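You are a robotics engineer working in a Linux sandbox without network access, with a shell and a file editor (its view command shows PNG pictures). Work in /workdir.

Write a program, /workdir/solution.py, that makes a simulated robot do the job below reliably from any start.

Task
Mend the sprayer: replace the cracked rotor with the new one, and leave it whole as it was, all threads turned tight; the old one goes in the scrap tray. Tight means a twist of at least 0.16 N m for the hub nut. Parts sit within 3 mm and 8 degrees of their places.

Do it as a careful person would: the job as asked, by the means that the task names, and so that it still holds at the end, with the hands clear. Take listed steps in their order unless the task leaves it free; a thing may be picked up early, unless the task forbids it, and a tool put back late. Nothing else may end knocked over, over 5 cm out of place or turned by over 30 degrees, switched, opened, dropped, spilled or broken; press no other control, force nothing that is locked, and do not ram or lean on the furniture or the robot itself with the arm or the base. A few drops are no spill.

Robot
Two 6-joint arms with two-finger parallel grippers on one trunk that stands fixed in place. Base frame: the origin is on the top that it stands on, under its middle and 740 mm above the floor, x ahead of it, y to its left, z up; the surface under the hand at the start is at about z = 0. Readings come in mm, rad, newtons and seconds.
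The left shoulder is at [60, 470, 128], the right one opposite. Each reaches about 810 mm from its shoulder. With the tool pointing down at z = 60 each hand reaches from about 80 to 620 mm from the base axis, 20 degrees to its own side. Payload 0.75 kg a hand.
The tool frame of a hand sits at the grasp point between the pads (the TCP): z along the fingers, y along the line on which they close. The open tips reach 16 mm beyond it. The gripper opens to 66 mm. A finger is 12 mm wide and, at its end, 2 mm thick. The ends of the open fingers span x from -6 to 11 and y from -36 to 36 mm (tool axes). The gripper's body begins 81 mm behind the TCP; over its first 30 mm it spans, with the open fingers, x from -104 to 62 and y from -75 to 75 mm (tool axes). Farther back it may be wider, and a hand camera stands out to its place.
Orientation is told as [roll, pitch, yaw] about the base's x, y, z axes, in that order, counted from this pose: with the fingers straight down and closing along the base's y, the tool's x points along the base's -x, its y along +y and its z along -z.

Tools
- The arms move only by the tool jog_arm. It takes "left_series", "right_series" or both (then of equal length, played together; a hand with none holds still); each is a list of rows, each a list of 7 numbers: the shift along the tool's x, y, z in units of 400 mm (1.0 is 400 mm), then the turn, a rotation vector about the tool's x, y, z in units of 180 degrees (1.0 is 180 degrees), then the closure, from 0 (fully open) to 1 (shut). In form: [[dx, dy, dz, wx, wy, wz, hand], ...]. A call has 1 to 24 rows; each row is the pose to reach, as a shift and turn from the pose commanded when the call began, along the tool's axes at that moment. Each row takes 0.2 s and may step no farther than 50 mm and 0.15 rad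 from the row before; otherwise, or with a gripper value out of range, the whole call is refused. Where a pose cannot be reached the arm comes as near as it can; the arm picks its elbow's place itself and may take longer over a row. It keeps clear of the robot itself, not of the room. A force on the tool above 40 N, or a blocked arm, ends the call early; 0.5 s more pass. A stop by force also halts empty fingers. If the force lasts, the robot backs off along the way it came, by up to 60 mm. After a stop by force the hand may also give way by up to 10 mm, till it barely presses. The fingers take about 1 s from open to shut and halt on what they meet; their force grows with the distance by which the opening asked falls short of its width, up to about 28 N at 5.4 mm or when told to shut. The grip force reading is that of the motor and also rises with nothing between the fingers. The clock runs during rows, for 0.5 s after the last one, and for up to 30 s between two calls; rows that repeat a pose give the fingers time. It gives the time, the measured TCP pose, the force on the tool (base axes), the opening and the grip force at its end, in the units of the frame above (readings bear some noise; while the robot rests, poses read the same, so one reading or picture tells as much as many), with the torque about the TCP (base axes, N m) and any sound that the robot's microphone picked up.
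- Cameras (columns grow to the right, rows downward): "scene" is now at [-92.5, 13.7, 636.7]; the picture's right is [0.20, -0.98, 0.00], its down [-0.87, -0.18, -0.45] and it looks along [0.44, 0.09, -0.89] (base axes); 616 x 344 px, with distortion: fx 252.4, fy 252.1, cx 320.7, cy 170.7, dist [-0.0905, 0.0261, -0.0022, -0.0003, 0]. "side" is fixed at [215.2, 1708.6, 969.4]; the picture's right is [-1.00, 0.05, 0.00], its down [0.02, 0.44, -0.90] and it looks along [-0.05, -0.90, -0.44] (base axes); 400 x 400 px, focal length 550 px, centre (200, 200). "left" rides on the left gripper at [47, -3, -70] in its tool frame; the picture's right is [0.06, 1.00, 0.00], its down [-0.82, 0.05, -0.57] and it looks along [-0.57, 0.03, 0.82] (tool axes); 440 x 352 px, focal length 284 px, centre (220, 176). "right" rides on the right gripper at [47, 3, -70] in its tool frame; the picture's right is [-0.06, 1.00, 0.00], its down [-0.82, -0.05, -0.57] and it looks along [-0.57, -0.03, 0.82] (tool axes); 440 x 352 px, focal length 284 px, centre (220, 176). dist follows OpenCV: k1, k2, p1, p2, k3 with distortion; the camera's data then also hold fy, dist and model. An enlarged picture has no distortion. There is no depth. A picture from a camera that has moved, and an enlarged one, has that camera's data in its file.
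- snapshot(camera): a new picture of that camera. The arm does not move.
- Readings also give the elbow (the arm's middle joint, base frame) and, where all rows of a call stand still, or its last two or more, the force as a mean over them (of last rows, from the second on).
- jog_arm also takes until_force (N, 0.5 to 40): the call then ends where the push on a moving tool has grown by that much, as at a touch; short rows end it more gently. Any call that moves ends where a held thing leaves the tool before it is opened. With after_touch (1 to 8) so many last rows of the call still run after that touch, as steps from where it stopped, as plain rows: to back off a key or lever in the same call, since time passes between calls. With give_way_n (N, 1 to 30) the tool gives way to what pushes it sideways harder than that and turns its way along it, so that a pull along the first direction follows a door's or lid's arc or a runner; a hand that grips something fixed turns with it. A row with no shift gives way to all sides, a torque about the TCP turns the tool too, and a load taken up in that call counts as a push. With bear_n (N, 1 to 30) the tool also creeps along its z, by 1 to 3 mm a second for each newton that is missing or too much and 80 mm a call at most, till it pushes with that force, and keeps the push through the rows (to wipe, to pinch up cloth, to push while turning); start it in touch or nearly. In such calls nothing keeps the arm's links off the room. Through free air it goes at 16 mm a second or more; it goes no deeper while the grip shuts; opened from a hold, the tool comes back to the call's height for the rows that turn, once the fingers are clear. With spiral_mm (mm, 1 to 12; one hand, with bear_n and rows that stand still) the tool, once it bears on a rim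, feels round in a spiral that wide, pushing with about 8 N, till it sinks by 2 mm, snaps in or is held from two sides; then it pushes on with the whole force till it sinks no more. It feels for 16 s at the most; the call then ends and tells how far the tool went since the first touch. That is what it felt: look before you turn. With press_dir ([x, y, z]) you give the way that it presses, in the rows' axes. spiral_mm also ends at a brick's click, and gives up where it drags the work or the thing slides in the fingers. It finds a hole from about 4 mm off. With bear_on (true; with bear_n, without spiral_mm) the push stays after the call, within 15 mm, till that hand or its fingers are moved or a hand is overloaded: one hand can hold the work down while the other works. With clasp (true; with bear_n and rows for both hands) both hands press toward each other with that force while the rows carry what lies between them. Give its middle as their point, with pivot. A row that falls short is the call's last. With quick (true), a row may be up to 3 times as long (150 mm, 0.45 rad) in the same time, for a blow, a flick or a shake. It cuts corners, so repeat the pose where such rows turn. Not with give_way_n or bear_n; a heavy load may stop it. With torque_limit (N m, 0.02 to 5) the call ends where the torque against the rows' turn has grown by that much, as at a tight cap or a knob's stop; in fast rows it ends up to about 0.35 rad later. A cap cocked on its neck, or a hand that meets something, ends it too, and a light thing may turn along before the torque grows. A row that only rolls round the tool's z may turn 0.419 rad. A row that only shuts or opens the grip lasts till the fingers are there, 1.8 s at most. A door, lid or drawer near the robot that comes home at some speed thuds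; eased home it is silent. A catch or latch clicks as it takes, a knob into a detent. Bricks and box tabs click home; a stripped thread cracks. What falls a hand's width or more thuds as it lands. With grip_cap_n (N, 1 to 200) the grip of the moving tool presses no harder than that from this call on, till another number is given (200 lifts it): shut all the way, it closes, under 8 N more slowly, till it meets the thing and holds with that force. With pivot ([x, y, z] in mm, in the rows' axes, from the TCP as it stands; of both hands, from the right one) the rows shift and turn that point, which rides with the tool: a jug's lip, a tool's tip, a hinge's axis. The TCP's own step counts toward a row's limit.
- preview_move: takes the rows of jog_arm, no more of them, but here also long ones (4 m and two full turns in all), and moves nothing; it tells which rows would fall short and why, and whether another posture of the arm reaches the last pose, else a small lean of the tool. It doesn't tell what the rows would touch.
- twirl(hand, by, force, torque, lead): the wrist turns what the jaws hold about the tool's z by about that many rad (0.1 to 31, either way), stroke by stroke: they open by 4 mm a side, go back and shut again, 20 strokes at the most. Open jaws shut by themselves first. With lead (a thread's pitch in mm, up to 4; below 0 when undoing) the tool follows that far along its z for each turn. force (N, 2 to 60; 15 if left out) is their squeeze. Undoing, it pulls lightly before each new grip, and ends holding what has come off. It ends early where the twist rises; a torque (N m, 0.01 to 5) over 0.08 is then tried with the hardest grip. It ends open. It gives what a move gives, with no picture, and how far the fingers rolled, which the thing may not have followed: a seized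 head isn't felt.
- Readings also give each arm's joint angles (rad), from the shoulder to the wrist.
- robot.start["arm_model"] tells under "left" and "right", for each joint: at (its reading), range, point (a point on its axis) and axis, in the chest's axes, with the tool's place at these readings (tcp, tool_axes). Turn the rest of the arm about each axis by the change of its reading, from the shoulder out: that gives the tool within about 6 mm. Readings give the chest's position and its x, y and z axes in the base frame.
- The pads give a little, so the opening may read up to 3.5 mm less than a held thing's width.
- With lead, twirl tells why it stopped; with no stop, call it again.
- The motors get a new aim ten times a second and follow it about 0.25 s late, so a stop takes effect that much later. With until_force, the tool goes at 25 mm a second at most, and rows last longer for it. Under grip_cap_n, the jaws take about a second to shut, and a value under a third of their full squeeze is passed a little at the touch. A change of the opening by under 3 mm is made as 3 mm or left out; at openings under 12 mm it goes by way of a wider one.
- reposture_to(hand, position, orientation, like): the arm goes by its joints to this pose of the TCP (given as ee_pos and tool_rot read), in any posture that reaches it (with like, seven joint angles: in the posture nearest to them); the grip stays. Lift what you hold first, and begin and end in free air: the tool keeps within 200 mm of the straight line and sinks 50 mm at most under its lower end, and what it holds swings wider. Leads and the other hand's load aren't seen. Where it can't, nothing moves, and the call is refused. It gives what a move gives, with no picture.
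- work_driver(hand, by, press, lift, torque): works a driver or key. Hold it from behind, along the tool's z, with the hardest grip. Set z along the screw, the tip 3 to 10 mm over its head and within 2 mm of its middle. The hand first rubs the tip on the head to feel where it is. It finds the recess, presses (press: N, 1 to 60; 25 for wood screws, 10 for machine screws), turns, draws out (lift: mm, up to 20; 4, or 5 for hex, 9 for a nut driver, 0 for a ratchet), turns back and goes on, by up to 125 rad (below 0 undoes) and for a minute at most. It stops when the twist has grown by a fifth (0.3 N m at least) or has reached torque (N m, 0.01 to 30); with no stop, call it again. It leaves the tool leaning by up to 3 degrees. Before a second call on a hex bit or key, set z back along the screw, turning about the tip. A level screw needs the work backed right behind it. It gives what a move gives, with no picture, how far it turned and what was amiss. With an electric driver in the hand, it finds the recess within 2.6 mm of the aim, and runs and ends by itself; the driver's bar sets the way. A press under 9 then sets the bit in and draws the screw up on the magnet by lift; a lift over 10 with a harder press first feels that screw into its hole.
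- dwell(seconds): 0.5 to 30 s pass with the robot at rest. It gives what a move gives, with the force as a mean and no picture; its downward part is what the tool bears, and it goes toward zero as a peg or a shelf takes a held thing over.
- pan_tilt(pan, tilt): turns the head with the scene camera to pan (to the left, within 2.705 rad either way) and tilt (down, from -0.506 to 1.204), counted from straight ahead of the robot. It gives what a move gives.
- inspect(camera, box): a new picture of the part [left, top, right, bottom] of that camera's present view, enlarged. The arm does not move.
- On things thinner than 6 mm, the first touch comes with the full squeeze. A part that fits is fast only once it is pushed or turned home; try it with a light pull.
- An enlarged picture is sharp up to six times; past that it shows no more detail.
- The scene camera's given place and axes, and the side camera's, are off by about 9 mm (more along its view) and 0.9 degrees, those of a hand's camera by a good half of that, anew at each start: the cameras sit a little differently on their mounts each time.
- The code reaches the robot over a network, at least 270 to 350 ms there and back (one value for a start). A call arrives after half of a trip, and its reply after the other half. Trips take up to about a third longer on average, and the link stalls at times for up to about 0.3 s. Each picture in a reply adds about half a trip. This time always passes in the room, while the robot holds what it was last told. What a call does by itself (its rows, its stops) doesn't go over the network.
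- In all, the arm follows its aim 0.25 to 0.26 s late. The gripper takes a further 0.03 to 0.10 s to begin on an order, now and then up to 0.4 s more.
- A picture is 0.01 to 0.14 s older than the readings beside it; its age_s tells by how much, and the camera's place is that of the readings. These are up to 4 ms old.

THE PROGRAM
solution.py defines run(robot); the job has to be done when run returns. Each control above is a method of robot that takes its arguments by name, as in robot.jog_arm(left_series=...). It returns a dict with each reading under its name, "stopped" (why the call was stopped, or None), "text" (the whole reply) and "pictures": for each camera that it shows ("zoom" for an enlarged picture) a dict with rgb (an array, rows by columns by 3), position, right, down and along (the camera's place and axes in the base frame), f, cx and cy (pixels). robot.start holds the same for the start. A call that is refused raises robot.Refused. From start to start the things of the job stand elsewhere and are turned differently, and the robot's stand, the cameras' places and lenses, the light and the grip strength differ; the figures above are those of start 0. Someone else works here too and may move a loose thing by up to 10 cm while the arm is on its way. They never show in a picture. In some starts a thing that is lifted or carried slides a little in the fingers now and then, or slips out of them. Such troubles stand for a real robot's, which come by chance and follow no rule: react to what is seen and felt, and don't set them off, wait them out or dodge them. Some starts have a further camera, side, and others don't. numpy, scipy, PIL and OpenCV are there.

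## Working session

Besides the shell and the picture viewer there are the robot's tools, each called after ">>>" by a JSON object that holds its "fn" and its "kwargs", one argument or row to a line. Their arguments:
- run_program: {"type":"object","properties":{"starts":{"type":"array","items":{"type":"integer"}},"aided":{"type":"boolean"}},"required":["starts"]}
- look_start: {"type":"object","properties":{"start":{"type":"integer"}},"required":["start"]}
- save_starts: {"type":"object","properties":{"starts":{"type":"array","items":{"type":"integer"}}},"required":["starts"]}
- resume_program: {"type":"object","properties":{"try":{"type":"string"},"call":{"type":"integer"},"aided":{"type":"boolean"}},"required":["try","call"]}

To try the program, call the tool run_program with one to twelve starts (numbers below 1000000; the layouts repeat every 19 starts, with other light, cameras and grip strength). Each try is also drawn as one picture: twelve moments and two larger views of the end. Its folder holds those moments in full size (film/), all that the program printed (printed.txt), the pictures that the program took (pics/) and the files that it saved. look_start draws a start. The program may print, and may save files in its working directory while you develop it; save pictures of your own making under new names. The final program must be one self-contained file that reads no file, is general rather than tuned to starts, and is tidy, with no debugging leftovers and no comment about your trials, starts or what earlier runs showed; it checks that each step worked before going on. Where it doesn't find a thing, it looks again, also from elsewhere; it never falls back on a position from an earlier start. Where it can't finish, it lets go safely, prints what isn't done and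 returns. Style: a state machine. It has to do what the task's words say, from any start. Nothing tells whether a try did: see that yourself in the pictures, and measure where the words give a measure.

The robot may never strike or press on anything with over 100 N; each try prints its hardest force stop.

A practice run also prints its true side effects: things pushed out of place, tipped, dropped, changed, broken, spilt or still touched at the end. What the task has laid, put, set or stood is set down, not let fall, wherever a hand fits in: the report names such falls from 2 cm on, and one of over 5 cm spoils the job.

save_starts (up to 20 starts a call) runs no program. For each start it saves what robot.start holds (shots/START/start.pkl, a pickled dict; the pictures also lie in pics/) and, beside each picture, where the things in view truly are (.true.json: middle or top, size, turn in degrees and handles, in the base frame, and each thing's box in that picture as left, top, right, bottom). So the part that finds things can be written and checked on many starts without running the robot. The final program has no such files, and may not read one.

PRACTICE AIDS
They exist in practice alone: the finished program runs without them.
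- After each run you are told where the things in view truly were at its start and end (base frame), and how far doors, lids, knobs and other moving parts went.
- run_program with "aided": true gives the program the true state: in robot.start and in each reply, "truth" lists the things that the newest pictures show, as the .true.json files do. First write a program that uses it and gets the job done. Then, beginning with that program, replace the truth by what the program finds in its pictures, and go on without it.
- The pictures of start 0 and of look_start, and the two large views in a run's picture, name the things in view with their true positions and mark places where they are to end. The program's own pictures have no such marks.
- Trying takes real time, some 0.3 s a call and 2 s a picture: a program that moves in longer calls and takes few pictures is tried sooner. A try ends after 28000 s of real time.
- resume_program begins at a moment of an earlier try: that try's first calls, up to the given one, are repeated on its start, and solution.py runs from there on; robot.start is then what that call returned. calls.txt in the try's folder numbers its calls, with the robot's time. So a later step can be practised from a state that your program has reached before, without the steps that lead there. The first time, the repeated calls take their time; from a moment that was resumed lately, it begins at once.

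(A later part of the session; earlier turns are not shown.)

```bash
cd /workdir && cat src/p2.py
```

```text
# ---------------------------------------------------------------- seeing

class View:
    """A hand camera's picture, with the readings that go with it and the camera's pose in the work frame."""

    def __init__(self, picture, arm):
        self.rgb = picture['rgb']
        self.K = np.array([[picture['f'], 0, picture['cx'] - 0.5], [0, picture['f'], picture['cy'] - 0.5], [0, 0, 1]])
        self.reading, self.joints, self.opening = arm.reading, arm.joints, arm.opening
        self.mount = arm.reading.inv() @ Pose(picture['position'],
                                              frame(picture['right'], picture['down'], picture['along']))
        self.arm = arm
        self.camera = arm.camera_of(self)
        self.size = np.array(self.rgb.shape[1::-1])

    def project(self, points, camera=None):
        seen = (camera or self.camera).inv().apply(np.atleast_2d(points)) @ self.K.T
        return seen[:, :2] / np.maximum(seen[:, 2:], 1.0)

    def rays(self, pixels, camera=None):
        return np.c_[pixels, np.ones(len(pixels))] @ np.linalg.inv(self.K).T @ (camera or self.camera).R.T

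    def ground(self, pixels, z, camera=None):
        """Where these pixels meet the level plane at height z."""
        camera = camera or self.camera
        rays = self.rays(pixels, camera)
        return camera.p + rays * ((z - camera.p[2]) / np.minimum(rays[:, 2:], -1e-3))

    def plan(self, image, corner, cell, count, flags=cv2.INTER_LINEAR):
        """The image as seen from above, on a square of the level plane through corner."""
        plane = np.c_[(cell, 0, 0), (0, cell, 0), corner - self.camera.p]
        return cv2.warpPerspective(image.astype(np.float32), self.K @ self.camera.R.T @ plane, (count, count),
                                   flags=flags | cv2.WARP_INVERSE_MAP)

    def sample(self, mask, pixels):
        """The mask at these pixels, false outside the picture."""
        spot = np.round(np.clip(pixels, -1, self.size)).astype(int)
        return np.pad(mask, (0, 1))[spot[:, 1], spot[:, 0]]

    def clear(self, covers=()):
        """The pixels that are hidden neither by a finger nor by one of these (part, pose) pairs."""
        hidden = np.zeros(self.rgb.shape[:2], np.uint8)
        for part, pose in covers:
            hidden[silhouette(self, part, pose)] = 1
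        edges = finger_edges(self.opening + (0.0 if self.opening > 65 else 0.8), 60)
        for finger in (edges[:3], edges[3:]):
            corners = self.project([point for edge in finger for point in edge[:2]], self.arm.mount_of(self))
            cv2.fillConvexPoly(hidden, cv2.convexHull(np.round(corners).astype(np.int32)), 1)
        reach = int(round(self.K[0, 0] / 70))
        return cv2.dilate(hidden, np.ones((2 * reach + 1,) * 2, np.uint8)) == 0

    def chroma(self):
        """Red over green, blue over green and brightness."""
        smooth = cv2.GaussianBlur(self.rgb.astype(np.float32), (0, 0), 0.9) + 6
        return smooth[..., 0] / smooth[..., 1], smooth[..., 2] / smooth[..., 1], smooth.mean(2)

    def mask(self, colour):
        red, blue, light = self.chroma()
        red, blue, light = (value / scale for value, scale in zip((red, blue, light), self.arm.balance))
        neutral = (red > np.where(light > 1.1, 0.95, 0.9)) & (red < 1.3) & (blue > 0.72) & (blue < 1.15)
        mask = {'table': (red < np.where(light > 1.1, 0.95, 0.89)) & (blue > 0.7) & (blue < 1.07) & (light > 0.22),
                'blue': (blue > 1.07) & (red < 0.98) & (light > 0.07),
                'red': red > 1.75,
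                'yellow': (blue < 0.7) & (red > 0.98) & (red < 1.4) & (light > 0.25),
                'warm': (blue < 0.74) & (red > 1.0) & (red < 1.75),
                'white': neutral & (light > 0.6),
                'dark': (neutral & (light < 0.85)) | ((light < 0.3) & (red > 0.8) & (red < 1.4))}[colour]
        size = 5 if colour in ('dark', 'white') else 2 if colour == 'red' else 3
        mask = cv2.morphologyEx(mask.astype(np.uint8), cv2.MORPH_OPEN, np.ones((size, size), np.uint8))
        return cv2.morphologyEx(mask, cv2.MORPH_CLOSE, np.ones((7, 7) if colour == 'blue' else (1, 1), np.uint8)) > 0


def colour_balance(views):
    """This camera's colour cast and brightness, taken from the table top."""
    samples = []
    for view in views:
        red, blue, light = view.chroma()
        table = (red < 0.92) & (blue > 0.7) & (blue < 1.1) & (light > 40) & view.clear()
        samples.append(np.c_[red[table], blue[table], light[table]])
    samples = np.vstack(samples)
    if len(samples) < 5000:
        raise Trouble('the table top is not in view')
    return np.median(samples, axis=0) / (0.76, 0.9, 1.0)


def edge_normal(view, edge, mount):
    """The ends of a finger edge in the picture and the normal that points away from the finger."""
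    first, last = view.project(edge[:2], mount)
    along = (last - first) / np.linalg.norm(last - first)
    return first, last, -edge[2] * np.array([along[1], -along[0]])


def find_fingers(views):
    """Pixels on each edge of the open fingers, which stay dark while the background changes."""
    view = views[0]
    grey = np.mean([np.log(each.rgb.mean(2) + 25) for each in views], axis=0)
    grey = cv2.GaussianBlur(grey, (0, 0), 0.7)
    edges, shares = finger_edges(view.opening), np.linspace(0.15, 0.85, 12)[:, None]

    def rise(pixels, normal, reach):
        inner, outer = (map_coordinates(grey, np.moveaxis((pixels + k * normal)[..., ::-1], -1, 0),
                                        order=1, mode='nearest') for k in (-reach, reach))
        return outer - inner

    shifts = np.array(list(itertools.product(np.arange(-11, 11.1, 0.8), np.arange(-8, 8.1, 0.8), range(-15, 16))))
    score = np.zeros(len(shifts))
    for edge in edges:
        normal = edge_normal(view, edge, view.mount)[2]
        points = edge[0] + shares[::2] * (edge[1] - edge[0]) - shifts[:, None]
        pixels = view.project(points.reshape(-1, 3), view.mount)
        score += np.minimum(rise(pixels, normal, 2.5), 0.6).reshape(len(shifts), -1).sum(1)
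    mount, offsets, found = view.mount.shifted(shifts[score.argmax()]), np.arange(-4, 4.01, 0.1), []
    for edge in edges:
        first, last, normal = edge_normal(view, edge, mount)
        pixels = (first + shares * (last - first))[:, None] + offsets[:, None] * normal
        steps = rise(pixels, normal, 0.7)
        found.append((edge, pixels[np.arange(len(pixels)), steps.argmax(1)][steps.max(1) > 0.08]))
    return found


def dots_in_ring(ring):
    return 6 * ring + (ring >= 12)


def find_dots(view, centre):
    """The pixels of small dark dots on the plane of the filter disc."""
    scale, half = 3.0, 115
    corner, count = centre - (half, half, 0), int(2 * half * scale)
    grey = np.log(np.maximum(view.plan(view.rgb.mean(2), corner, 1 / scale, count, cv2.INTER_CUBIC), 0) + 8)
    inside = view.plan(np.ones(view.rgb.shape[:2]), corner, 1 / scale, count) > 0.99
    inside = cv2.erode(inside.astype(np.uint8), np.ones((17, 17), np.uint8), borderValue=0) > 0
    fine = cv2.GaussianBlur(grey, (0, 0), 0.7 * scale)
    pit = cv2.GaussianBlur(grey, (0, 0), 1.6 * scale) - fine
    y, x = np.nonzero((pit == cv2.dilate(pit, np.ones((7, 7), np.uint8))) & (pit > 0.04) & inside)
    circle = np.round(2.3 * scale * np.exp(1j * np.arange(12) * TURN / 12))
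    around = fine[y[:, None] + circle.imag.astype(int), x[:, None] + circle.real.astype(int)] - fine[y, x][:, None]
    keep = (around.min(1) > 0.07) & (around.min(1) > 0.4 * around.max(1))
    x, y = x[keep], y[keep]
    if len(x) < 8:
        return np.zeros((0, 2))
    dx = 0.5 * (pit[y, x - 1] - pit[y, x + 1]) / (pit[y, x - 1] - 2 * pit[y, x] + pit[y, x + 1] - 1e-9)
    dy = 0.5 * (pit[y - 1, x] - pit[y + 1, x]) / (pit[y - 1, x] - 2 * pit[y, x] + pit[y + 1, x] - 1e-9)
    dots = corner + np.c_[x + dx, y + dy, np.zeros(len(x))] / scale
    return view.project(dots[cKDTree(dots).query(dots, k=3)[0][:, 2] < 7.5])


def fit_disc(view, disc, doubt):
    """The camera pose that puts the dots on the disc; doubt is how far off it may be, in steps of two degrees."""
    pixels = find_dots(view, disc.p)
    if len(pixels) < 50:
        return None

    def flat(camera):
        return disc.inv().apply(view.ground(pixels, disc.p[2], camera))[:, :2]

    def moved(camera, change):
        return camera.turned(change[:3] / 75, disc.p).shifted(change[3:])

    def refine(camera, misfit, **options):
        change = least_squares(lambda c: np.r_[misfit(flat(moved(camera, c))), 0.03 * c], np.zeros(6),
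                               max_nfev=12, **options).x
        return moved(camera, change)

    grid = np.fft.fftfreq(256, 1 / 256)
    radius = np.hypot(grid[:, None], grid)
    dotted = (radius > DOT_PITCH * (DOT_RINGS[0] - 0.5)) & (radius < DOT_PITCH * (DOT_RINGS[-1] + 0.5))
    rings = np.fft.rfft2(np.where(dotted, np.cos(TURN * radius / DOT_PITCH), -0.5))
    tilts, reach, guesses = np.radians(2.0) * np.arange(-doubt, doubt + 1), 12 + 8 * doubt, []
    for tilt in itertools.product(tilts, tilts, [0]):
        camera = view.camera.turned(tilt, disc.p)
        for scale in 1 + 0.025 * np.arange(-doubt - 1, doubt + 2):
            cells = np.clip(np.round(flat(camera) * scale + 128), 0, 255).astype(int)
            image = np.zeros((256, 256))
            image[cells[:, 0], cells[:, 1]] = 1
            score = np.fft.irfft2(np.fft.rfft2(image) * rings)[128 - reach:129 + reach, 128 - reach:129 + reach]
            shift = np.array([*np.unravel_index(score.argmax(), score.shape), reach]) - reach
            guesses.append((score.max(), Pose(disc.p + scale * (camera.p - disc.p) - disc.R @ shift, camera.R)))
    model = np.concatenate([DOT_PITCH * k * np.exp(1j * np.arange(dots_in_ring(k)) * TURN / dots_in_ring(k))
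                            for k in DOT_RINGS])
    model = cKDTree(np.c_[model.real, model.imag])
    for _, camera in sorted(guesses, key=lambda guess: -guess[0])[:6]:
        for slack in (0.6, 0.4, 0.25):
            ring = np.clip(np.round(np.linalg.norm(flat(camera), axis=1) / DOT_PITCH), DOT_RINGS[0], DOT_RINGS[-1])
            camera = refine(camera, lambda dots: np.linalg.norm(dots, axis=1) - ring * DOT_PITCH,
                            loss='cauchy', f_scale=slack)
        turns, angles = np.radians(np.arange(-180, 180, 0.25)), np.arctan2(*flat(camera).T[::-1])
        turn = turns[np.cos(dots_in_ring(ring) * (angles + turns[:, None])).sum(1).argmax()]
        camera = camera.turned(UP * turn, disc.p)
        for slack in (1.5, 0.8, 0.5):
            gap, match = model.query(flat(camera))
            camera = refine(camera, lambda dots: (dots - model.data[match])[gap < slack].ravel())
        if (model.query(flat(camera))[0] < 0.5).sum() > max(45, 0.75 * len(pixels)):
            return camera
    return None


def border(view, mask, clear):
    """The pixels on the edge of a mask, away from what is hidden, and the normals that point out of it."""
    contours = cv2.findContours(mask.astype(np.uint8), cv2.RETR_LIST, cv2.CHAIN_APPROX_NONE)[0]
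    points = np.vstack([np.zeros((0, 2), int)] + [contour[:, 0] for contour in contours if len(contour) > 20])
    points = points[(points > 4).all(1) & (points < view.size - 5).all(1) & view.sample(clear, points)]
    slope = np.gradient(cv2.GaussianBlur(mask.astype(np.float32), (0, 0), 1.8))
    normals = -np.stack(slope[::-1], axis=-1)[points[:, 1], points[:, 0]]
    normals /= np.linalg.norm(normals, axis=1, keepdims=True) + 1e-9
    return points + 0.5 * normals, normals


def steepest(view, points, normals, reach):
    """The strongest change of colour along each normal, where there is one."""
    offsets = np.arange(-reach - 0.75, reach + 0.76, 0.25)
    across = (points[:, None] + offsets[:, None] * normals[:, None])[..., ::-1].transpose(2, 0, 1)
    smooth = np.sqrt(cv2.GaussianBlur(view.rgb.astype(np.float32), (0, 0), 0.7) + 20)
    colours = np.stack([map_coordinates(smooth[..., k], across, order=1, mode='nearest') for k in range(3)], axis=-1)
    steps = np.linalg.norm(colours[:, 6:] - colours[:, :-6], axis=2)
    return (points + offsets[steps.argmax(1) + 3, None] * normals)[steps.max(1) > 0.5]


def outside(view, pixels, part, pose):
    """How far these pixels lie outside the part's silhouette, in pixels."""
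    camera = pose.inv() @ view.camera
    rays = view.rays(pixels, camera)
    depth = (np.array(part.levels) - camera.p[2]) / np.where(abs(rays[:, 2:]) < 1e-3, 1e-3, rays[:, 2:])
    distance = part.sections(camera.p[0] + depth * rays[:, :1], camera.p[1] + depth * rays[:, 1:2])
    return np.where(depth > 1, distance * view.K[0, 0] / np.maximum(depth, 1), 1e3).min(1)


def silhouette(view, part, pose):
    """The mask of the part at this pose."""
    corners = pose.apply(list(itertools.product(*[(-h, h) for h in part.half], (0, part.levels[-1]))))
    in_front = view.camera.inv().apply(corners)[:, 2].min() > 5
    box = view.project(corners) if in_front else np.array([(0, 0), view.size])
    low, high = (np.clip(corner, 0, view.size).astype(int) for corner in (box.min(0) - 6, box.max(0) + 6))
    mask = np.zeros(view.size[::-1], bool)
    if (high - low > 6).all():
        count = (high - low) // 3
        centres = [first + (np.arange(n) + 0.5) * (last - first) / n - 0.5 for first, last, n in zip(low, high, count)]
        gaps = outside(view, np.stack(np.meshgrid(*centres), axis=-1).reshape(-1, 2), part, pose)
        mask[low[1]:high[1], low[0]:high[0]] = cv2.resize(np.clip(gaps, -6, 6).reshape(count[::-1]), tuple(high - low)) < 0
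    return mask


# The shares of the outline that lies on an edge, of the silhouette that has the part's colour and of the same
# just outside it; play is how far the part could shift without leaving those edges.
Sighting = namedtuple('Sighting', 'pose edged fill spill play')


def fit_part(view, part, guess, doubt, covers=()):
    """Fit the part's silhouette to the picture; doubt holds the guess's errors along and about the part's axes."""
    mask, clear = view.mask(part.colour), view.clear(covers)
    middle, doubt = Pose(UP * part.levels[-1] / 2), np.array(doubt, float)
    per_mm = view.K[0, 0] / np.linalg.norm(guess.p - view.camera.p)

    def placed(change):
        return guess @ middle @ Pose(change[:3] * doubt[:3], rotation(change[3:] * doubt[3:])) @ middle.inv()

    def refine(change, pixels, slack):
        def misfit(trial):
            gaps = outside(view, pixels, part, placed(trial)) / slack
            return np.r_[gaps / np.sqrt(1 + gaps ** 2) * max(0.7, slack / 3), trial]

        pixels = pixels[abs(outside(view, pixels, part, placed(change))) < 2.5 * slack][::2]
        return least_squares(misfit, change, max_nfev=12, ftol=1e-4).x if len(pixels) > 10 else change

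    def polish(change):
        for reach, slack in ((4, 2.0), (2.5, 1.0), (2, 0.8)):
            change = refine(change, steepest(view, *border(view, silhouette(view, part, placed(change)), clear), reach), slack)
        pose = placed(change)
        shape = silhouette(view, part, pose)
        points, normals = border(view, shape, clear)
        edges = steepest(view, points, normals, 3.5)
        edges = edges[abs(outside(view, edges, part, pose)) < 1.2]
        pulls = np.array([np.clip(outside(view, edges, part, pose.shifted(step))
                                  - outside(view, edges, part, pose.shifted(-step)), -20, 20) for step in np.eye(3)[:2]])
        play = 10 / np.sqrt(np.linalg.eigvalsh(pulls @ pulls.T)[0] + 0.01)
        around = distance_transform_edt(~shape)
        body, rim = shape & clear, (around > 2) & (around < 7) & clear
        return Sighting(pose, len(edges) / max(len(points), 40), mask[body].sum() / max(body.sum(), 1),
                        mask[rim].sum() / max(rim.sum(), 1), play)

    edge, change = border(view, mask, clear)[0], np.zeros(6)
    for slack in sorted({max(6.0, doubt[0] * per_mm), max(6.0, 4 * per_mm), max(3.0, 1.5 * per_mm)}, reverse=True):
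        change = refine(change, edge, slack)
    sighting = polish(change)
    return sighting if sighting.edged > 0.85 else max(sighting, polish(np.zeros(6)), key=lambda each: each.edged)


def footprints(view, part, around, reach, covers, count=3):
    """The most likely level poses of the part within reach of a point, by its colour and footprint."""
    cell, margin = (2.0 if part.half[0] < 50 else 4.0), part.half[0] + 12
    size = 2 * int((reach + margin) / cell) + 1
    corner = around + (-(size // 2) * cell, -(size // 2) * cell, 0.6 * part.levels[-1])
    evidence = view.plan((2.0 * view.mask(part.colour) - 1) * view.clear(covers), corner, cell, size)
    axis = np.arange(-int(margin / cell), int(margin / cell) + 1) * cell
    spots = axis + 1j * axis[:, None]
    headings = np.radians(np.arange(0, 180, 3)) if is_long(part) else np.zeros(1)
    scores = []
    for heading in headings:
        local = (spots * np.exp(-1j * heading))[..., None]
        gap = part.sections(local.real, local.imag).min(-1)
        inner, rim = gap < 0, (gap > 3) & (gap < 12)
        scores.append(cv2.filter2D(evidence, -1, (inner / inner.sum() - 0.5 * rim / rim.sum()).astype(np.float32),
                                   borderType=cv2.BORDER_CONSTANT))
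    best, which, poses = np.max(scores, axis=0), np.argmax(scores, axis=0), []
    rows, columns = np.indices(best.shape)
    best[np.hypot(rows - size // 2, columns - size // 2) * cell > reach] = -1
    while len(poses) < count and best.max() > 0.2:
        row, column = np.unravel_index(best.argmax(), best.shape)
        poses.append(upright((corner[0] + column * cell, corner[1] + row * cell, around[2]),
                             headings[which[row, column]]))
        best[np.hypot(rows - row, columns - column) * cell < part.half[1] + 10] = -1
    return poses


def slid_poses(view, part, pose, tool, covers, count=4):
    """The poses to which a held part has most likely slid, by its colour in the picture."""
    pixels = np.moveaxis(np.indices(view.size // 8), 0, -1).reshape(-1, 2) * 8 + 4
    evidence = view.sample(view.clear(covers), pixels) * (2 * view.sample(view.mask(part.colour), pixels) - 1)
    turns, grip = (0, -0.15, 0.15, -0.3, 0.3), tool.apply((0, 0, PAD_Z))
    poses = [pose.turned(pose.R[:, 2] * spin).shifted(tool.R[:, 0] * ahead - UP * down).turned(tool.R[:, 1] * tilt, grip)
             for ahead, down, tilt, spin in itertools.product((0, -6, 6, -12, 12), (0, 4, 8, 12, 16), turns,
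                                                              turns if is_long(part) else [0])]
    return sorted(poses, key=lambda each: -evidence[outside(view, pixels, part, each) < 0].sum())[:count]


def ring_spots(view):
    """Where the red ring may be, the spots with most wood and yellow around them first."""
    _, _, stats, centres = cv2.connectedComponentsWithStats((view.mask('red') & view.clear()).astype(np.uint8))
    spots = view.ground(centres[1:][stats[1:, cv2.CC_STAT_AREA] >= 8], RING.seat + 5)
    spots[:, 2] = DISC_Z
    warmth = np.array([view.plan(view.mask('warm'), spot - (130, 130, 0), 4.0, 65).mean() for spot in spots])
    return [spots[i] for i in np.argsort(-warmth)[:3] if warmth[i] > 0.05]
```

```bash
cd /workdir && cat src/p3.py
```

```text
# ---------------------------------------------------------------- moving

STILL = ((0, 0, 0), (0, 0, 0))


class Chain:
    """The kinematics of one arm."""

    def __init__(self, start, side):
        model = start['arm_model'][side]
        chest = Pose(start['chest position'], frame(*start['chest axes']))
        self.used = [i for i, (low, high) in enumerate(model['range']) if high > low]
        self.at = np.array(model['at'])[self.used]
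        self.low, self.high = np.array(model['range'])[self.used].T
        self.points = chest.apply(np.array(model['point'])[self.used])
        self.axes = np.array(model['axis'])[self.used] @ chest.R.T
        self.axes /= np.linalg.norm(self.axes, axis=1, keepdims=True)
        self.tool = chest @ Pose(model['tcp'], frame(*model['tool_axes']))

    def forward(self, joints, with_jacobian=False):
        link, axes, points = Pose(), [], []
        for axis, point, turn in zip(self.axes, self.points, rotation(self.axes * (joints - self.at)[:, None])):
            axes.append(link.R @ axis)
            points.append(link.apply(point))
            link = link @ Pose(point - turn @ point, turn)
        tool = link @ self.tool
        if with_jacobian:
            return tool, np.hstack([np.cross(axes, tool.p - np.array(points)) / 200, axes]).T
        return tool

    def inverse(self, goal, joints):
        for _ in range(30):
            tool, jacobian = self.forward(joints, True)
            error = np.r_[(goal.p - tool.p) / 200, rotvec(goal.R @ tool.R.T)]
            if abs(error).max() < 1e-4:
                return joints
            step = np.linalg.solve(jacobian.T @ jacobian + 1e-5 * np.eye(6), jacobian.T @ error)
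            joints = joints + step * min(1, 0.4 / abs(step).max())
        return None


class Arm:
    """One arm with its camera. It learns the errors of its joint readings and of its camera's mount."""

    # Joint offsets, shift and turn of the camera on its mount, shift and turn of the disc from where it first seemed.
    ERRORS = np.r_[[0.03] * 6, 3.0, 3.0, 4.5, [0.006] * 3, 30.0, 30.0, 4.0, 0.1]

    def __init__(self, robot, side):
        self.robot, self.side = robot, side
        self.chain = Chain(robot.start, side)
        self.shoulder = self.chain.points[1]
        self.outward, self.sense = np.sign(self.shoulder[1]), np.sign(self.chain.axes[0, 2])
        self.inward = -self.outward * np.pi / 2
        self.errors, self.nudge, self.balance = np.zeros(len(self.ERRORS)), Pose(), np.array([1.0, 1.0, 120.0])
        self.open_view, self.fingers, self.first_disc, self.disc_fits = None, [], Pose(), []
        self.closure, self.part, self.hold = 0.0, None, None
        self.note(robot.start)

    def note(self, reply):
        side = self.side
        self.reading = Pose(reply[side + '_ee_pos'], Rotation.from_euler('xyz', reply[side + '_tool_rot']).as_matrix() @ FLIP)
        self.joints = np.array(reply[side + '_joint angles'])[self.chain.used]
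        self.opening = reply[side + '_opening']
        self.force, self.moment = np.array(reply[side + '_ft_force']), np.array(reply[side + '_moment'])
        self.stopped = reply.get('stopped')
        self.pose = self.nudge @ self.corrected(self, self.errors)

    def corrected(self, state, errors):
        bend = self.chain.forward(state.joints + errors[:6]) @ self.chain.forward(state.joints).inv()
        return bend @ state.reading

    def mount_of(self, view, errors=None):
        errors = self.errors if errors is None else errors
        return view.mount.turned(errors[9:12], CAMERA).shifted(errors[6:9])

    def camera_of(self, view):
        return self.nudge @ self.corrected(view, self.errors) @ self.mount_of(view)

    def look(self):
        return View(self.robot.snapshot(camera=self.side)['pictures'][self.side], self)

    def zoom(self, view, point, radius):
        """A new picture of the part of the present view that shows a sphere around a point."""
        share = radius * view.K[0, 0] / np.linalg.norm(point - view.camera.p) / (view.size[1] / 2)
        half = view.size / 2 * min(share, 1)
        middle = np.clip(view.project(point)[0], half, view.size - half)
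        box = [int(value) for value in (*(middle - half), *(middle + half))]
        return View(self.robot.inspect(camera=self.side, box=box)['pictures']['zoom'], self)

    def disc(self, errors=None):
        """Where the disc lies for this arm."""
        errors = self.errors if errors is None else errors
        return self.first_disc.shifted(errors[12:15]).turned(UP * errors[15])

    def calibrate(self):
        """Find the errors that best explain the finger edges and all sights of the disc."""
        def misfit(scaled):
            errors, gaps = scaled * self.ERRORS, [scaled]
            mount = self.mount_of(self.open_view, errors)
            for edge, pixels in self.fingers:
                first, _, normal = edge_normal(self.open_view, edge, mount)
                gaps.append(np.arcsinh((pixels - first) @ normal) / 1.2)
            for view, seen in self.disc_fits:
                error = self.disc(errors).inv() @ self.corrected(view, errors) @ self.mount_of(view, errors) @ seen
                gaps += [error.p / 0.7, rotvec(error.R) / 0.005]
            return np.concatenate(gaps)

        self.errors = least_squares(misfit, self.errors / self.ERRORS, max_nfev=20).x * self.ERRORS
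        self.anchor(self.nudge)

    def anchor(self, nudge):
        """Set the step from this arm's own frame to the work frame."""
        self.nudge = Pose(nudge.p, frame(*nudge.R.T))
        self.pose = self.nudge @ self.corrected(self, self.errors)

    def solve(self, goal, joints=None):
        """The joint readings for a pose in the work frame, near the given ones; None if out of reach."""
        joints = self.joints if joints is None else joints
        rest = self.reading.inv() @ self.chain.forward(self.joints)
        found = self.chain.inverse(self.nudge.inv() @ goal @ rest, joints + self.errors[:6])
        if found is None or found[2] < 0.2:
            return None
        found = found - self.errors[:6]
        return found if (found > self.chain.low + 0.04).all() and (found < self.chain.high - 0.04).all() else None

    def posture(self, goal):
        """The joint readings for a pose anywhere, with the elbow up; None if out of reach."""
        bearing = np.arctan2(*(goal.p - self.shoulder)[1::-1])
        return self.solve(goal, np.array([self.sense * bearing, 0.3, 1.5, 0, 1.3, self.sense * wrap(bearing - goal.heading)]))

    def at_ease(self, goal):
        """Whether the arm reaches this pose with some bend left in the elbow and some roll in the wrist."""
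        joints = self.posture(goal)
        return joints is not None and joints[2] > 0.38 and abs(joints[-1]) < 2.85

    def trace(self, legs):
        """The joint readings along legs of (start, goal, turn); None if some pose is out of reach."""
        joints, traced = self.joints, []
        for leg in legs:
            traced.append([])
            for p, R in zip(*line(*leg)):
                joints = self.solve(Pose(p, R), joints)
                if joints is None:
                    return None
                traced[-1].append(joints)
        return traced

    def send(self, steps, **options):
        """Run rows of (shift, turn) in the tool's axes."""
        rows = [[float(value) for value in (*np.divide(shift, 400), *np.divide(turn, np.pi), self.closure)]
                for shift, turn in steps]
        self.note(self.robot.jog_arm(**{self.side + '_series': rows}, **options))

    def follow(self, traced):
        origin = self.chain.forward(self.joints)
        for leg in traced:
            for first in range(0, len(leg), 22):
                poses = [self.chain.forward(joints) for joints in leg[first:first + 22]]
                steps = [origin.inv() @ pose for pose in poses]
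                self.send([(step.p, rotvec(step.R)) for step in steps])
                origin = poses[-1]
                self.check_hold()
                if self.stopped:
                    raise Trouble('the %s arm was stopped: %s' % (self.side, self.stopped))

    def shift(self, shift, turn=(0, 0, 0), step=10.0, **options):
        """A short straight move, given in the work frame's axes."""
        shift, turn = np.array(shift, float) @ self.pose.R, np.array(turn, float) @ self.pose.R
        count = int(min(np.ceil(max(np.linalg.norm(shift) / step, np.linalg.norm(turn) / 0.1, 1)), 24))
        self.send([(shift * i / count, turn * i / count) for i in range(1, count + 1)], **options)

    def toward(self, goal, gain=1.0, **options):
        self.shift(gain * (goal.p - self.pose.p), gain * rotvec(goal.R @ self.pose.R.T), **options)

    def settle(self, goal, across, along):
        """Work off what sag and friction leave between the tool and the goal."""
        for _ in range(6):
            gap, turn = goal.p - self.pose.p, np.linalg.norm(rotvec(goal.R @ self.pose.R.T))
            if span(gap) < across and abs(gap[2]) < along and turn < 0.025:
                return
            guard = {'until_force': 18} if np.linalg.norm(gap) > 8 else {}
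            self.toward(goal.at_height(self.pose.p[2]) if abs(gap[2]) < along else goal, 0.75, **guard)
            self.check_hold()

    def roll(self, angle, step=0.4, rest=0, **options):
        count = int(np.ceil(abs(angle) / step))
        self.send([((0, 0, 0), (0, 0, angle * min(i + 1, count) / count)) for i in range(count + rest)], **options)

    def press(self, force, rows, **options):
        """Creep along a force, given in the work frame's axes, till the tool bears it."""
        size = float(np.linalg.norm(force))
        self.send([STILL] * rows, bear_n=size, press_dir=(force @ self.pose.R / size).tolist(), **options)

    def grip(self, closure):
        self.closure = closure
        self.send([STILL] * 2)

    def release(self, closure=0.0):
        self.part = self.hold = None
        self.grip(closure)

    @property
    def load(self):
        """The pose of the held part."""
        return self.pose @ self.hold

    @property
    def lost_hold(self):
        return self.part is not None and self.opening < self.part.width - 14

    def check_hold(self):
        if self.lost_hold:
            raise Trouble('the %s slipped out of the %s hand' % (self.part.name, self.side))

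    def points(self):
        """Points on the hand and, with room for a slide, under what it holds, in the tool frame."""
        if not self.part:
            return HAND_POINTS
        length, width = self.part.half
        corners = [(x, y, -8) for x in np.linspace(-length, length, 2 + length // 12) for y in (-width, width)]
        return np.vstack([HAND_POINTS, self.hold.apply(corners)])


class Room:
    """How high things may stand on each spot of the table: lines of sight to the table top carve the space."""

    CELL, CORNER, SHAPE, TALL, LOW = 10.0, np.array([-300.0, -700.0]), (120, 140), 280.0, 35.0

    def __init__(self):
        self.spots = self.CORNER + np.moveaxis(np.indices(self.SHAPE), 0, -1) * self.CELL
        self.carved = np.full(self.SHAPE, self.TALL)
        self.mast = np.where(self.distance((0, 0)) < 40, 700.0, 0.0)
        self.views, self.sprayer, self.sprayer_top = [], None, NUT.seat + NUT.levels[-1]
        self.update()

    def distance(self, point):
        return np.linalg.norm(self.spots - point[:2], axis=-1)

    def rebuild(self):
        self.carved[:] = self.TALL
        for view in self.views:
            if view.arm.disc_fits:
                view.camera = view.arm.camera_of(view)
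                self.carve(view)
        self.update()

    def carve(self, view):
        free = ((view.mask('table') | view.mask('blue')) & view.clear()).astype(np.uint8)
        free = cv2.erode(free, np.ones((5, 5), np.uint8)) > 0
        flat = self.spots.reshape(-1, 2)
        for z in np.arange(0, min(self.TALL, view.camera.p[2] - 60), 10.0):
            seen = view.sample(free, view.project(np.c_[flat, np.full(len(flat), z)])).reshape(self.SHAPE)
            self.carved[seen] = np.minimum(self.carved[seen], z)

    def update(self):
        heights = self.carved.copy()
        if self.sprayer:
            local = abs((self.spots - self.sprayer.p[:2]) @ self.sprayer.R[:2, :2])
            radius = self.distance(self.sprayer.p)
            heights[radius < 135] = np.minimum(heights[radius < 135], DISC_Z + 5)
            heights[(local[..., 0] < 135) & (local[..., 1] < 22)] = RING.seat
            heights[radius < 22] = self.sprayer_top
        self.tops = np.maximum(heights, self.mast)
        self.heights = maximum_filter(self.tops, size=5)

    def set_sprayer_top(self, height):
        self.sprayer_top = height
        self.update()

    def occupy(self, point, radius):
        spots = self.distance(point) < radius
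        self.carved[spots] = np.maximum(self.carved[spots], self.LOW)
        self.update()

    def cells(self, points):
        cells = np.clip(np.round((points[..., :2] - self.CORNER) / self.CELL), 0, np.array(self.SHAPE) - 1).astype(int)
        return cells[..., 0], cells[..., 1]

    def intrusion(self, points, floor=LOW, margin=16):
        """How deep these points reach into what may stand there; the last axis but one is a body."""
        return np.clip((np.maximum(self.heights[self.cells(points)], floor) + margin - points[..., 2]).max(-1), 0, 100)

    def route(self, arm, goal):
        """Joint readings along the lowest short way to the goal that keeps hand and load clear."""
        start, body, ways = arm.pose, arm.points(), []
        shortest = wrap(goal.heading - start.heading)
        end = arm.posture(goal)
        if end is None:
            raise Trouble('the %s arm cannot reach that far' % arm.side)
        swing, *_, roll = end - arm.joints
        turn = shortest + TURN * np.round((arm.sense * (swing - roll) - shortest) / TURN)
        middle = (start.p + goal.p) / 2
        stops = [None, start.p, goal.p] + [middle + (x, y, 0) for x, y in itertools.product(range(-180, 181, 45), repeat=2)]
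        for height, stop in itertools.product((0, 90, 125, 160, 195, 250, 325), stops):
            if 0 < height <= min(start.p[2], goal.p[2]):
                continue
            first, last = start.at_height(max(start.p[2], height)), goal.at_height(max(goal.p[2], height))
            ends = [first, last] if stop is None else [first] + [Pose((*stop[:2], pose.p[2]), pose.R) for pose in (first, last)] + [last]
            poses = [start] + ends + [goal]
            legs = [(a, b, turn if i == len(ends) // 2 else 0.0) for i, (a, b) in enumerate(zip(poses, poses[1:]))]
            legs = [leg for leg in legs if np.linalg.norm(leg[1].p - leg[0].p) > 0.5 or leg[0].R is not leg[1].R]
            ways.append((sum(np.linalg.norm(b.p - a.p) + 30 for a, b, _ in legs), legs))
        best, least = None, np.inf
        for length, legs in sorted(ways, key=lambda way: way[0]):
            if length >= least:
                break
            cost = length + 20 * sum(self.intrusion(p[:, None] + body @ R.transpose(0, 2, 1)).sum()
                                     for p, R in (line(*leg) for leg in legs))
            traced = arm.trace(legs) if cost < least else None
            if traced:
                best, least = traced, cost
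        if best is None:
            raise Trouble('the %s arm finds no way there' % arm.side)
        return best

    def travel(self, arm, goal):
        arm.follow(self.route(arm, goal))

    def open_space(self):
        """The distance of each spot from the nearest one that is not bare table."""
        return distance_transform_edt(self.carved == 0) * self.CELL
```

```bash
cd /workdir && sed -n 1,380p src/p4.py
```

```text
# ---------------------------------------------------------------- the job

# How far a guess may be off, along and about the part's axes.
ON_TABLE = (12, 12, 4, 0.01, 0.01, 0.4)
ON_SPINDLE = (2, 2, 4, 0.01, 0.01, 0.4)
IN_HAND = (3, 1.5, 4, 0.025, 0.06, 0.3)

# Wrist strokes on the nut, and the twist readings (N m) that count as tight, friction included, and that end the turning.
STROKE, ROLL_END = 5.2, 2.6
TIGHT, AT_STOP = 0.27, 0.42

# High stands for a hand: x, distance to its own side and tilt.
HIGH = 325.0
REST_STAND = (220, 340, 0.3)
TABLE_STANDS = [(260, 230, 0.25), (120, 270, 0.3), REST_STAND, (350, 360, 0.3)]
SPRAYER_STANDS = [(260, 130, -0.1), (360, 180, -0.15), (170, 170, -0.1)]

GOALS = {OLD: 'put the cracked rotor in the tray', NEW: 'fit the new rotor', RING: 'refit the thrust ring',
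         NUT: 'refit and tighten the hub nut'}
RETRIES, MOST_STATES = 5, 80


def convincing(sighting):
    return sighting.edged > 0.55 and sighting.fill > 0.6 and sighting.spill < 0.5


class Job:
    """The state machine: each state does one step, checks it and returns the next state."""

    def __init__(self, robot):
        self.left, self.right = Arm(robot, 'left'), Arm(robot, 'right')
        self.mishaps = (Trouble, robot.Refused, ValueError, np.linalg.LinAlgError)
        self.room, self.disc, self.rotor_heading = Room(), None, None
        self.places, self.unseen, self.done = {}, set(), set()
        self.failed_grips, self.nut_started = [], False

    def run(self):
        state, troubles = self.survey, Counter()
        for _ in range(MOST_STATES):
            try:
                state = state()
            except self.mishaps as trouble:
                print('%s: %s' % (state.__name__, trouble))
                troubles[state] += 1
                if troubles[state] > RETRIES:
                    break
                state = self.recover
            if state is None:
                print('The sprayer is mended.')
                return
        self.give_up()

    # ---- states

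    def survey(self):
        for arm in (self.right, self.left):
            self.learn_camera(arm)
        self.learn_arm(self.right)
        self.withdraw(self.right)
        self.learn_arm(self.left)
        for view in self.room.views:
            part = NEW if view.arm is self.left else TRAY
            if part not in self.places:
                self.spot(view, part, view.ground([view.size / 2], 0)[0], 400)
        for part in (OLD, RING, NUT):
            self.places[part] = self.disc.at_height(part.seat)
        if not any(self.spot(view, OLD, self.places[OLD].p, 6) for view in self.room.views[:-4:-1]):
            raise Trouble('the cracked rotor is not seen on the sprayer')
        self.rotor_heading = self.places[OLD].heading
        self.room.sprayer = upright(self.disc.p, self.rotor_heading)
        self.room.update()
        return self.unscrew_nut

    def unscrew_nut(self):
        arm = self.left
        for _ in range(14):
            height = self.grip_nut(arm, -ROLL_END)
            low = arm.pose.p[2]
            arm.roll(-STROKE, rest=4, bear_n=3, press_dir=[0, 0, -1])
            if height > THREAD_START - 3 and arm.pose.p[2] < low + 10:
                self.pull(arm)
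            if arm.pose.p[2] > low + 5:
                self.lift(arm)
                return self.park_nut
            self.leave_nut(arm)
        raise Trouble('the nut does not come off')

    def park_nut(self):
        self.room.set_sprayer_top(STUD_TOP)
        self.park(self.left, NUT)
        return self.decide

    def park_ring(self):
        self.park(self.left, RING)
        return self.scrap_old_rotor

    def scrap_old_rotor(self):
        arm = self.right
        self.withdraw(self.left)
        self.find(arm, TRAY)
        self.take(arm, OLD)
        for _ in range(4):
            tray = self.places[TRAY]
            self.room.travel(arm, self.best_goal(arm, self.tray_floor(), 70).shifted(UP * 70))
            if not self.spot(self.look_at_load(arm), TRAY, tray.p, 130):
                self.find(arm, TRAY)
            if span(self.places[TRAY].p - tray.p) < 12 and self.turn_between(TRAY, tray) < 0.06:
                break
        else:
            raise Trouble('the tray is not seen twice in the same place')
        arm.toward(self.best_goal(arm, self.tray_floor(), 0, arm.pose.heading).shifted(UP * 70))
        self.set_down(arm, self.tray_floor())
        self.find(arm, TRAY)
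        ends = (self.places[TRAY].inv() @ self.places[OLD]).apply(spine(OLD))
        if (abs(ends) > (150, 52, 16)).any():
            raise Trouble('the cracked rotor does not lie in the tray')
        self.done.add(OLD)
        return self.fit_new_rotor

    def fit_new_rotor(self):
        self.withdraw(self.right)
        self.fit_on_spindle(self.left, NEW)
        return self.decide

    def straighten_rotor(self):
        arm = self.left
        self.grasp(arm, NEW)
        arm.shift((0, 0, 0), UP * wrap(self.rotor_heading - arm.load.heading, np.pi))
        self.leave_on_spindle(arm)
        return self.decide

    def fit_ring(self):
        self.fit_on_spindle(self.left, RING)
        return self.start_nut

    def start_nut(self):
        arm = self.left
        self.nut_started = False
        self.take(arm, NUT)
        if self.held_in_line(arm):
            self.insert(arm, self.disc.at_height(THREAD_START), STUD_TOP, self.heading_for_roll(arm, ROLL_END))
        if not self.held_in_line(arm):
            return self.park_nut
        arm.roll(STROKE, step=0.25, rest=2, bear_n=4)
        low = arm.pose.p[2]
        self.pull(arm)
        if arm.pose.p[2] > low + 5:
            raise Trouble('the thread did not catch')
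        self.leave_nut(arm)
        self.nut_started = True
        return self.tighten_nut

    def tighten_nut(self):
        arm = self.left
        for _ in range(12):
            near_seat = self.grip_nut(arm, ROLL_END) < NUT.seat + 2.5
            arm.roll(STROKE, step=0.22 if near_seat else 0.4, bear_n=2, torque_limit=0.15)
            twist = self.snug(arm) if arm.stopped else 0.0
            self.leave_nut(arm)
            if twist > TIGHT:
                self.confirm(arm, NUT, 6)
                if not self.seated(NUT):
                    break
                print('The hub nut is on its seat, tightened to a reading of %.2f N m.' % twist)
                self.done.add(NUT)
                return self.check
        self.nut_started = False
        raise Trouble('the nut does not get tight on its seat')

    def check(self):
        arm = self.left
        arm.grip(0.0)
        self.room.travel(arm, self.lookout_over(arm, self.disc.at_height(180), self.rotor_heading))
        self.confirm(arm, NEW, 6)
        if self.rotor_askew():
            return self.straighten_rotor
        self.withdraw(arm)
        return None

    def recover(self):
        """Free the hands, and find what has slipped out or was not seen in its place."""
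        for arm in (self.left, self.right):
            if arm.lost_hold:
                self.places[arm.part] = upright(arm.load.at_height(0).p, arm.load.heading)
                self.unseen.add(arm.part)
                arm.release()
            elif arm.part and self.on_spindle(arm.load.p) and arm.load.p[2] < STUD_TOP:
                self.touch_down(arm, arm.pose.shifted(UP * (arm.part.seat - arm.load.p[2])))
                self.places[arm.part] = upright(arm.load.p, arm.load.heading)
                arm.release()
            if arm.pose.p[2] < 165:
                arm.shift(UP * (170 - arm.pose.p[2]), until_force=25)
        for part in list(self.unseen):
            arm, other = (self.right, self.left) if part is OLD else (self.left, self.right)
            self.withdraw(other)
            self.find(arm, part)
        return self.decide

    def decide(self):
        """Go to the first step that is still open."""
        if self.rotor_heading is None:
            return self.survey
        if self.mounted(NUT) and not self.nut_started:
            return self.unscrew_nut
        if OLD not in self.done:
            if not self.parked(NUT):
                return self.park_nut
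            return self.scrap_old_rotor if self.parked(RING) else self.park_ring
        if NEW not in self.done:
            return self.fit_new_rotor
        if RING not in self.done:
            return self.straighten_rotor if self.rotor_askew() and not self.left.part else self.fit_ring
        if not self.mounted(NUT):
            return self.start_nut
        return self.check if NUT in self.done else self.tighten_nut

    def give_up(self):
        """Set down what the hands hold, move them clear and say what is left."""
        for arm in (self.left, self.right):
            for step in (self.put_away, self.put_down_here, self.withdraw):
                try:
                    step(arm)
                except self.mishaps as trouble:
                    print('%s: %s' % (step.__name__, trouble))
        left = [goal for part, goal in GOALS.items() if part not in self.done]
        print('Not done: %s.' % ', '.join(left or ['the final check']))

    def put_away(self, arm):
        if arm.part and not arm.lost_hold:
            self.park(arm, arm.part)

    def put_down_here(self, arm):
        if arm.part and not arm.lost_hold:
            self.touch_down(arm, arm.pose.shifted(-UP * arm.load.p[2]))
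        arm.release()

    # ---- where things stand

    def on_spindle(self, point):
        return span(point - self.disc.p) < 8 and point[2] > DISC_Z

    def mounted(self, part):
        return part in self.places and self.on_spindle(self.places[part].p)

    def parked(self, part):
        return part in self.places and self.places[part].p[2] < 10

    def seated(self, part):
        pose = self.places[part]
        return span(pose.p - self.disc.p) < 2.5 and abs(pose.p[2] - part.seat) < 2.5

    def turn_between(self, part, pose):
        """How far a long part is turned from a pose."""
        return abs(wrap(self.places[part].heading - pose.heading, np.pi)) if is_long(part) else 0.0

    def rotor_askew(self):
        return self.turn_between(NEW, self.room.sprayer) > 0.06

    def tray_floor(self):
        return self.places[TRAY].shifted(UP * TRAY_FLOOR)

    # ---- getting to know the cameras, the arms and the room

    def lookouts(self, arm, stands):
        """High poses from which a hand sees its side of the table."""
        return [downward((x, arm.outward * y, HIGH), arm.inward, tilt) for x, y, tilt in stands]

    def withdraw(self, arm):
        rest, = self.lookouts(arm, [REST_STAND])
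        if np.linalg.norm(rest.p - arm.pose.p) > 30:
            self.room.travel(arm, rest)

    def learn_camera(self, arm):
        """Colour balance and mount of a hand camera, from pictures of the table."""
        views = []
        arm.grip(0.0)
        for pose in self.lookouts(arm, TABLE_STANDS):
            self.room.travel(arm, pose)
            views.append(arm.look())
        arm.balance, arm.fingers, arm.open_view = colour_balance(views), find_fingers(views), views[0]
        arm.calibrate()
        self.room.views += views

    def learn_arm(self, arm):
        """Find the sprayer and calibrate the arm on its disc from several sides."""
        for pose in self.lookouts(arm, SPRAYER_STANDS + TABLE_STANDS):
            self.room.travel(arm, pose)
            view = arm.look()
            self.room.views.append(view)
            if any(self.meet_disc(arm, arm.zoom(view, spot, 100), Pose(spot), 3) for spot in ring_spots(view)):
                break
        else:
            raise Trouble('the sprayer is not found')
        stands = [(arm.outward * 90, 215, 0), (0, 180, arm.outward), (0, 180, 0)]
        for aside, z, turn in stands[::1 if arm is self.left else 2]:
            place = self.disc.shifted((0, aside, z - DISC_Z))
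            self.room.travel(arm, self.lookout_over(arm, place, arm.inward + turn))
            view = arm.look()
            self.room.views.append(view)
            self.meet_disc(arm, view, self.disc, 1)
        if len(arm.disc_fits) < 2:
            raise Trouble('the filter disc is not seen well enough')

    def meet_disc(self, arm, view, guess, doubt):
        """Fit the disc in this picture, calibrate the arm anew and lay the work frame by it."""
        camera = fit_disc(view, guess, doubt)
        if camera is None:
            return False
        if not arm.disc_fits:
            seen = view.camera @ camera.inv() @ guess
            arm.first_disc = upright(seen.at_height(DISC_Z).p, seen.heading)
        arm.disc_fits.append((view, camera.inv() @ guess))
        arm.calibrate()
        self.disc = self.room.sprayer = arm.disc().at_height(DISC_Z)
        for each in (self.left, self.right):
            if each.disc_fits:
                each.anchor(self.disc @ each.disc().inv())
        self.room.rebuild()
        return True

    # ---- looking

    def look(self, arm):
        """A new picture; near the sprayer its disc corrects the hand's pose."""
        view = arm.look()
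        if span(arm.pose.p - self.disc.p) < 100 and arm.pose.p[2] < 230:
            camera = fit_disc(view, self.disc, 0)
            if camera and np.linalg.norm(camera.p - view.camera.p) < 15:
                arm.anchor(camera @ view.camera.inv() @ arm.nudge)
                view.camera = camera
        return view

    def lookout_over(self, arm, place, heading):
        """The most upright reachable tool pose at a place, with this heading or the opposite one."""
        for tilt, turn in itertools.product(np.arange(0, -0.7, -0.1), (0, np.pi)):
            pose = downward(place.p, heading + turn, tilt)
            if arm.at_ease(pose):
                return pose
        raise Trouble('the %s arm cannot get over there' % arm.side)

    def spot(self, view, part, around, reach):
        """Look for a part near a point in this picture and note its place."""
        arm, known, mounted = view.arm, self.places.get(part), self.on_spindle(around)
        covers = [(arm.part, arm.load)] if arm.part else []
        if mounted:
            covers += [(other, pose) for other, pose in self.places.items()
                       if other is not part and self.on_spindle(pose.p) and pose.p[2] > around[2] + 5]
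            covers += [] if part is NUT else [(SPINDLE, self.disc.at_height(0))]
        if part is TRAY and self.parked(OLD):
            covers.append((OLD, self.places[OLD]))
        guesses = [known] if known and np.linalg.norm(known.p - around) < reach else []
        for guess in guesses + footprints(view, part, around, reach, covers):
            sighting = fit_part(view, part, guess, ON_SPINDLE if mounted else ON_TABLE, covers)
            if convincing(sighting) and (sighting.play < 4 or guess is known and arm.part):
                self.places[part] = upright(sighting.pose.p, sighting.pose.heading)
                self.unseen.discard(part)
                return True
        return False

    def confirm(self, arm, part, reach):
        """See that a part is near the place noted for it."""
        if not any(self.spot(self.look(arm), part, self.places[part].p, reach) for _ in range(2)):
            self.unseen.add(part)
            raise Trouble('the %s is not seen where it should be' % part.name)

    def find(self, arm, part):
        """Look for a part on the table and on the sprayer: over its last place, and then from elsewhere."""
        known, stands = self.places.get(part), self.lookouts(arm, TABLE_STANDS + SPRAYER_STANDS)
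        if known:
            stands = [downward(known.at_height(z).p, arm.inward + turn, tilt) for z, turn, tilt in
                      ((240, 0, 0.4), (240, 1.2, 0.4), (200, 0, 0), (200, -1.2, 0), (180, 0, -0.3))] + stands
        levels = [] if part is TRAY else [DISC_Z, part.seat, THREAD_START]
        for stand in filter(arm.at_ease, stands):
            self.room.travel(arm, stand)
            view = self.look(arm)
            areas = [(view.ground([view.size / 2], 0)[0], 350)] + [(self.disc.at_height(z).p, 110) for z in levels]
            if any(self.spot(view, part, *area) for area in areas):
                return
        raise Trouble('the %s is not found' % part.name)
```

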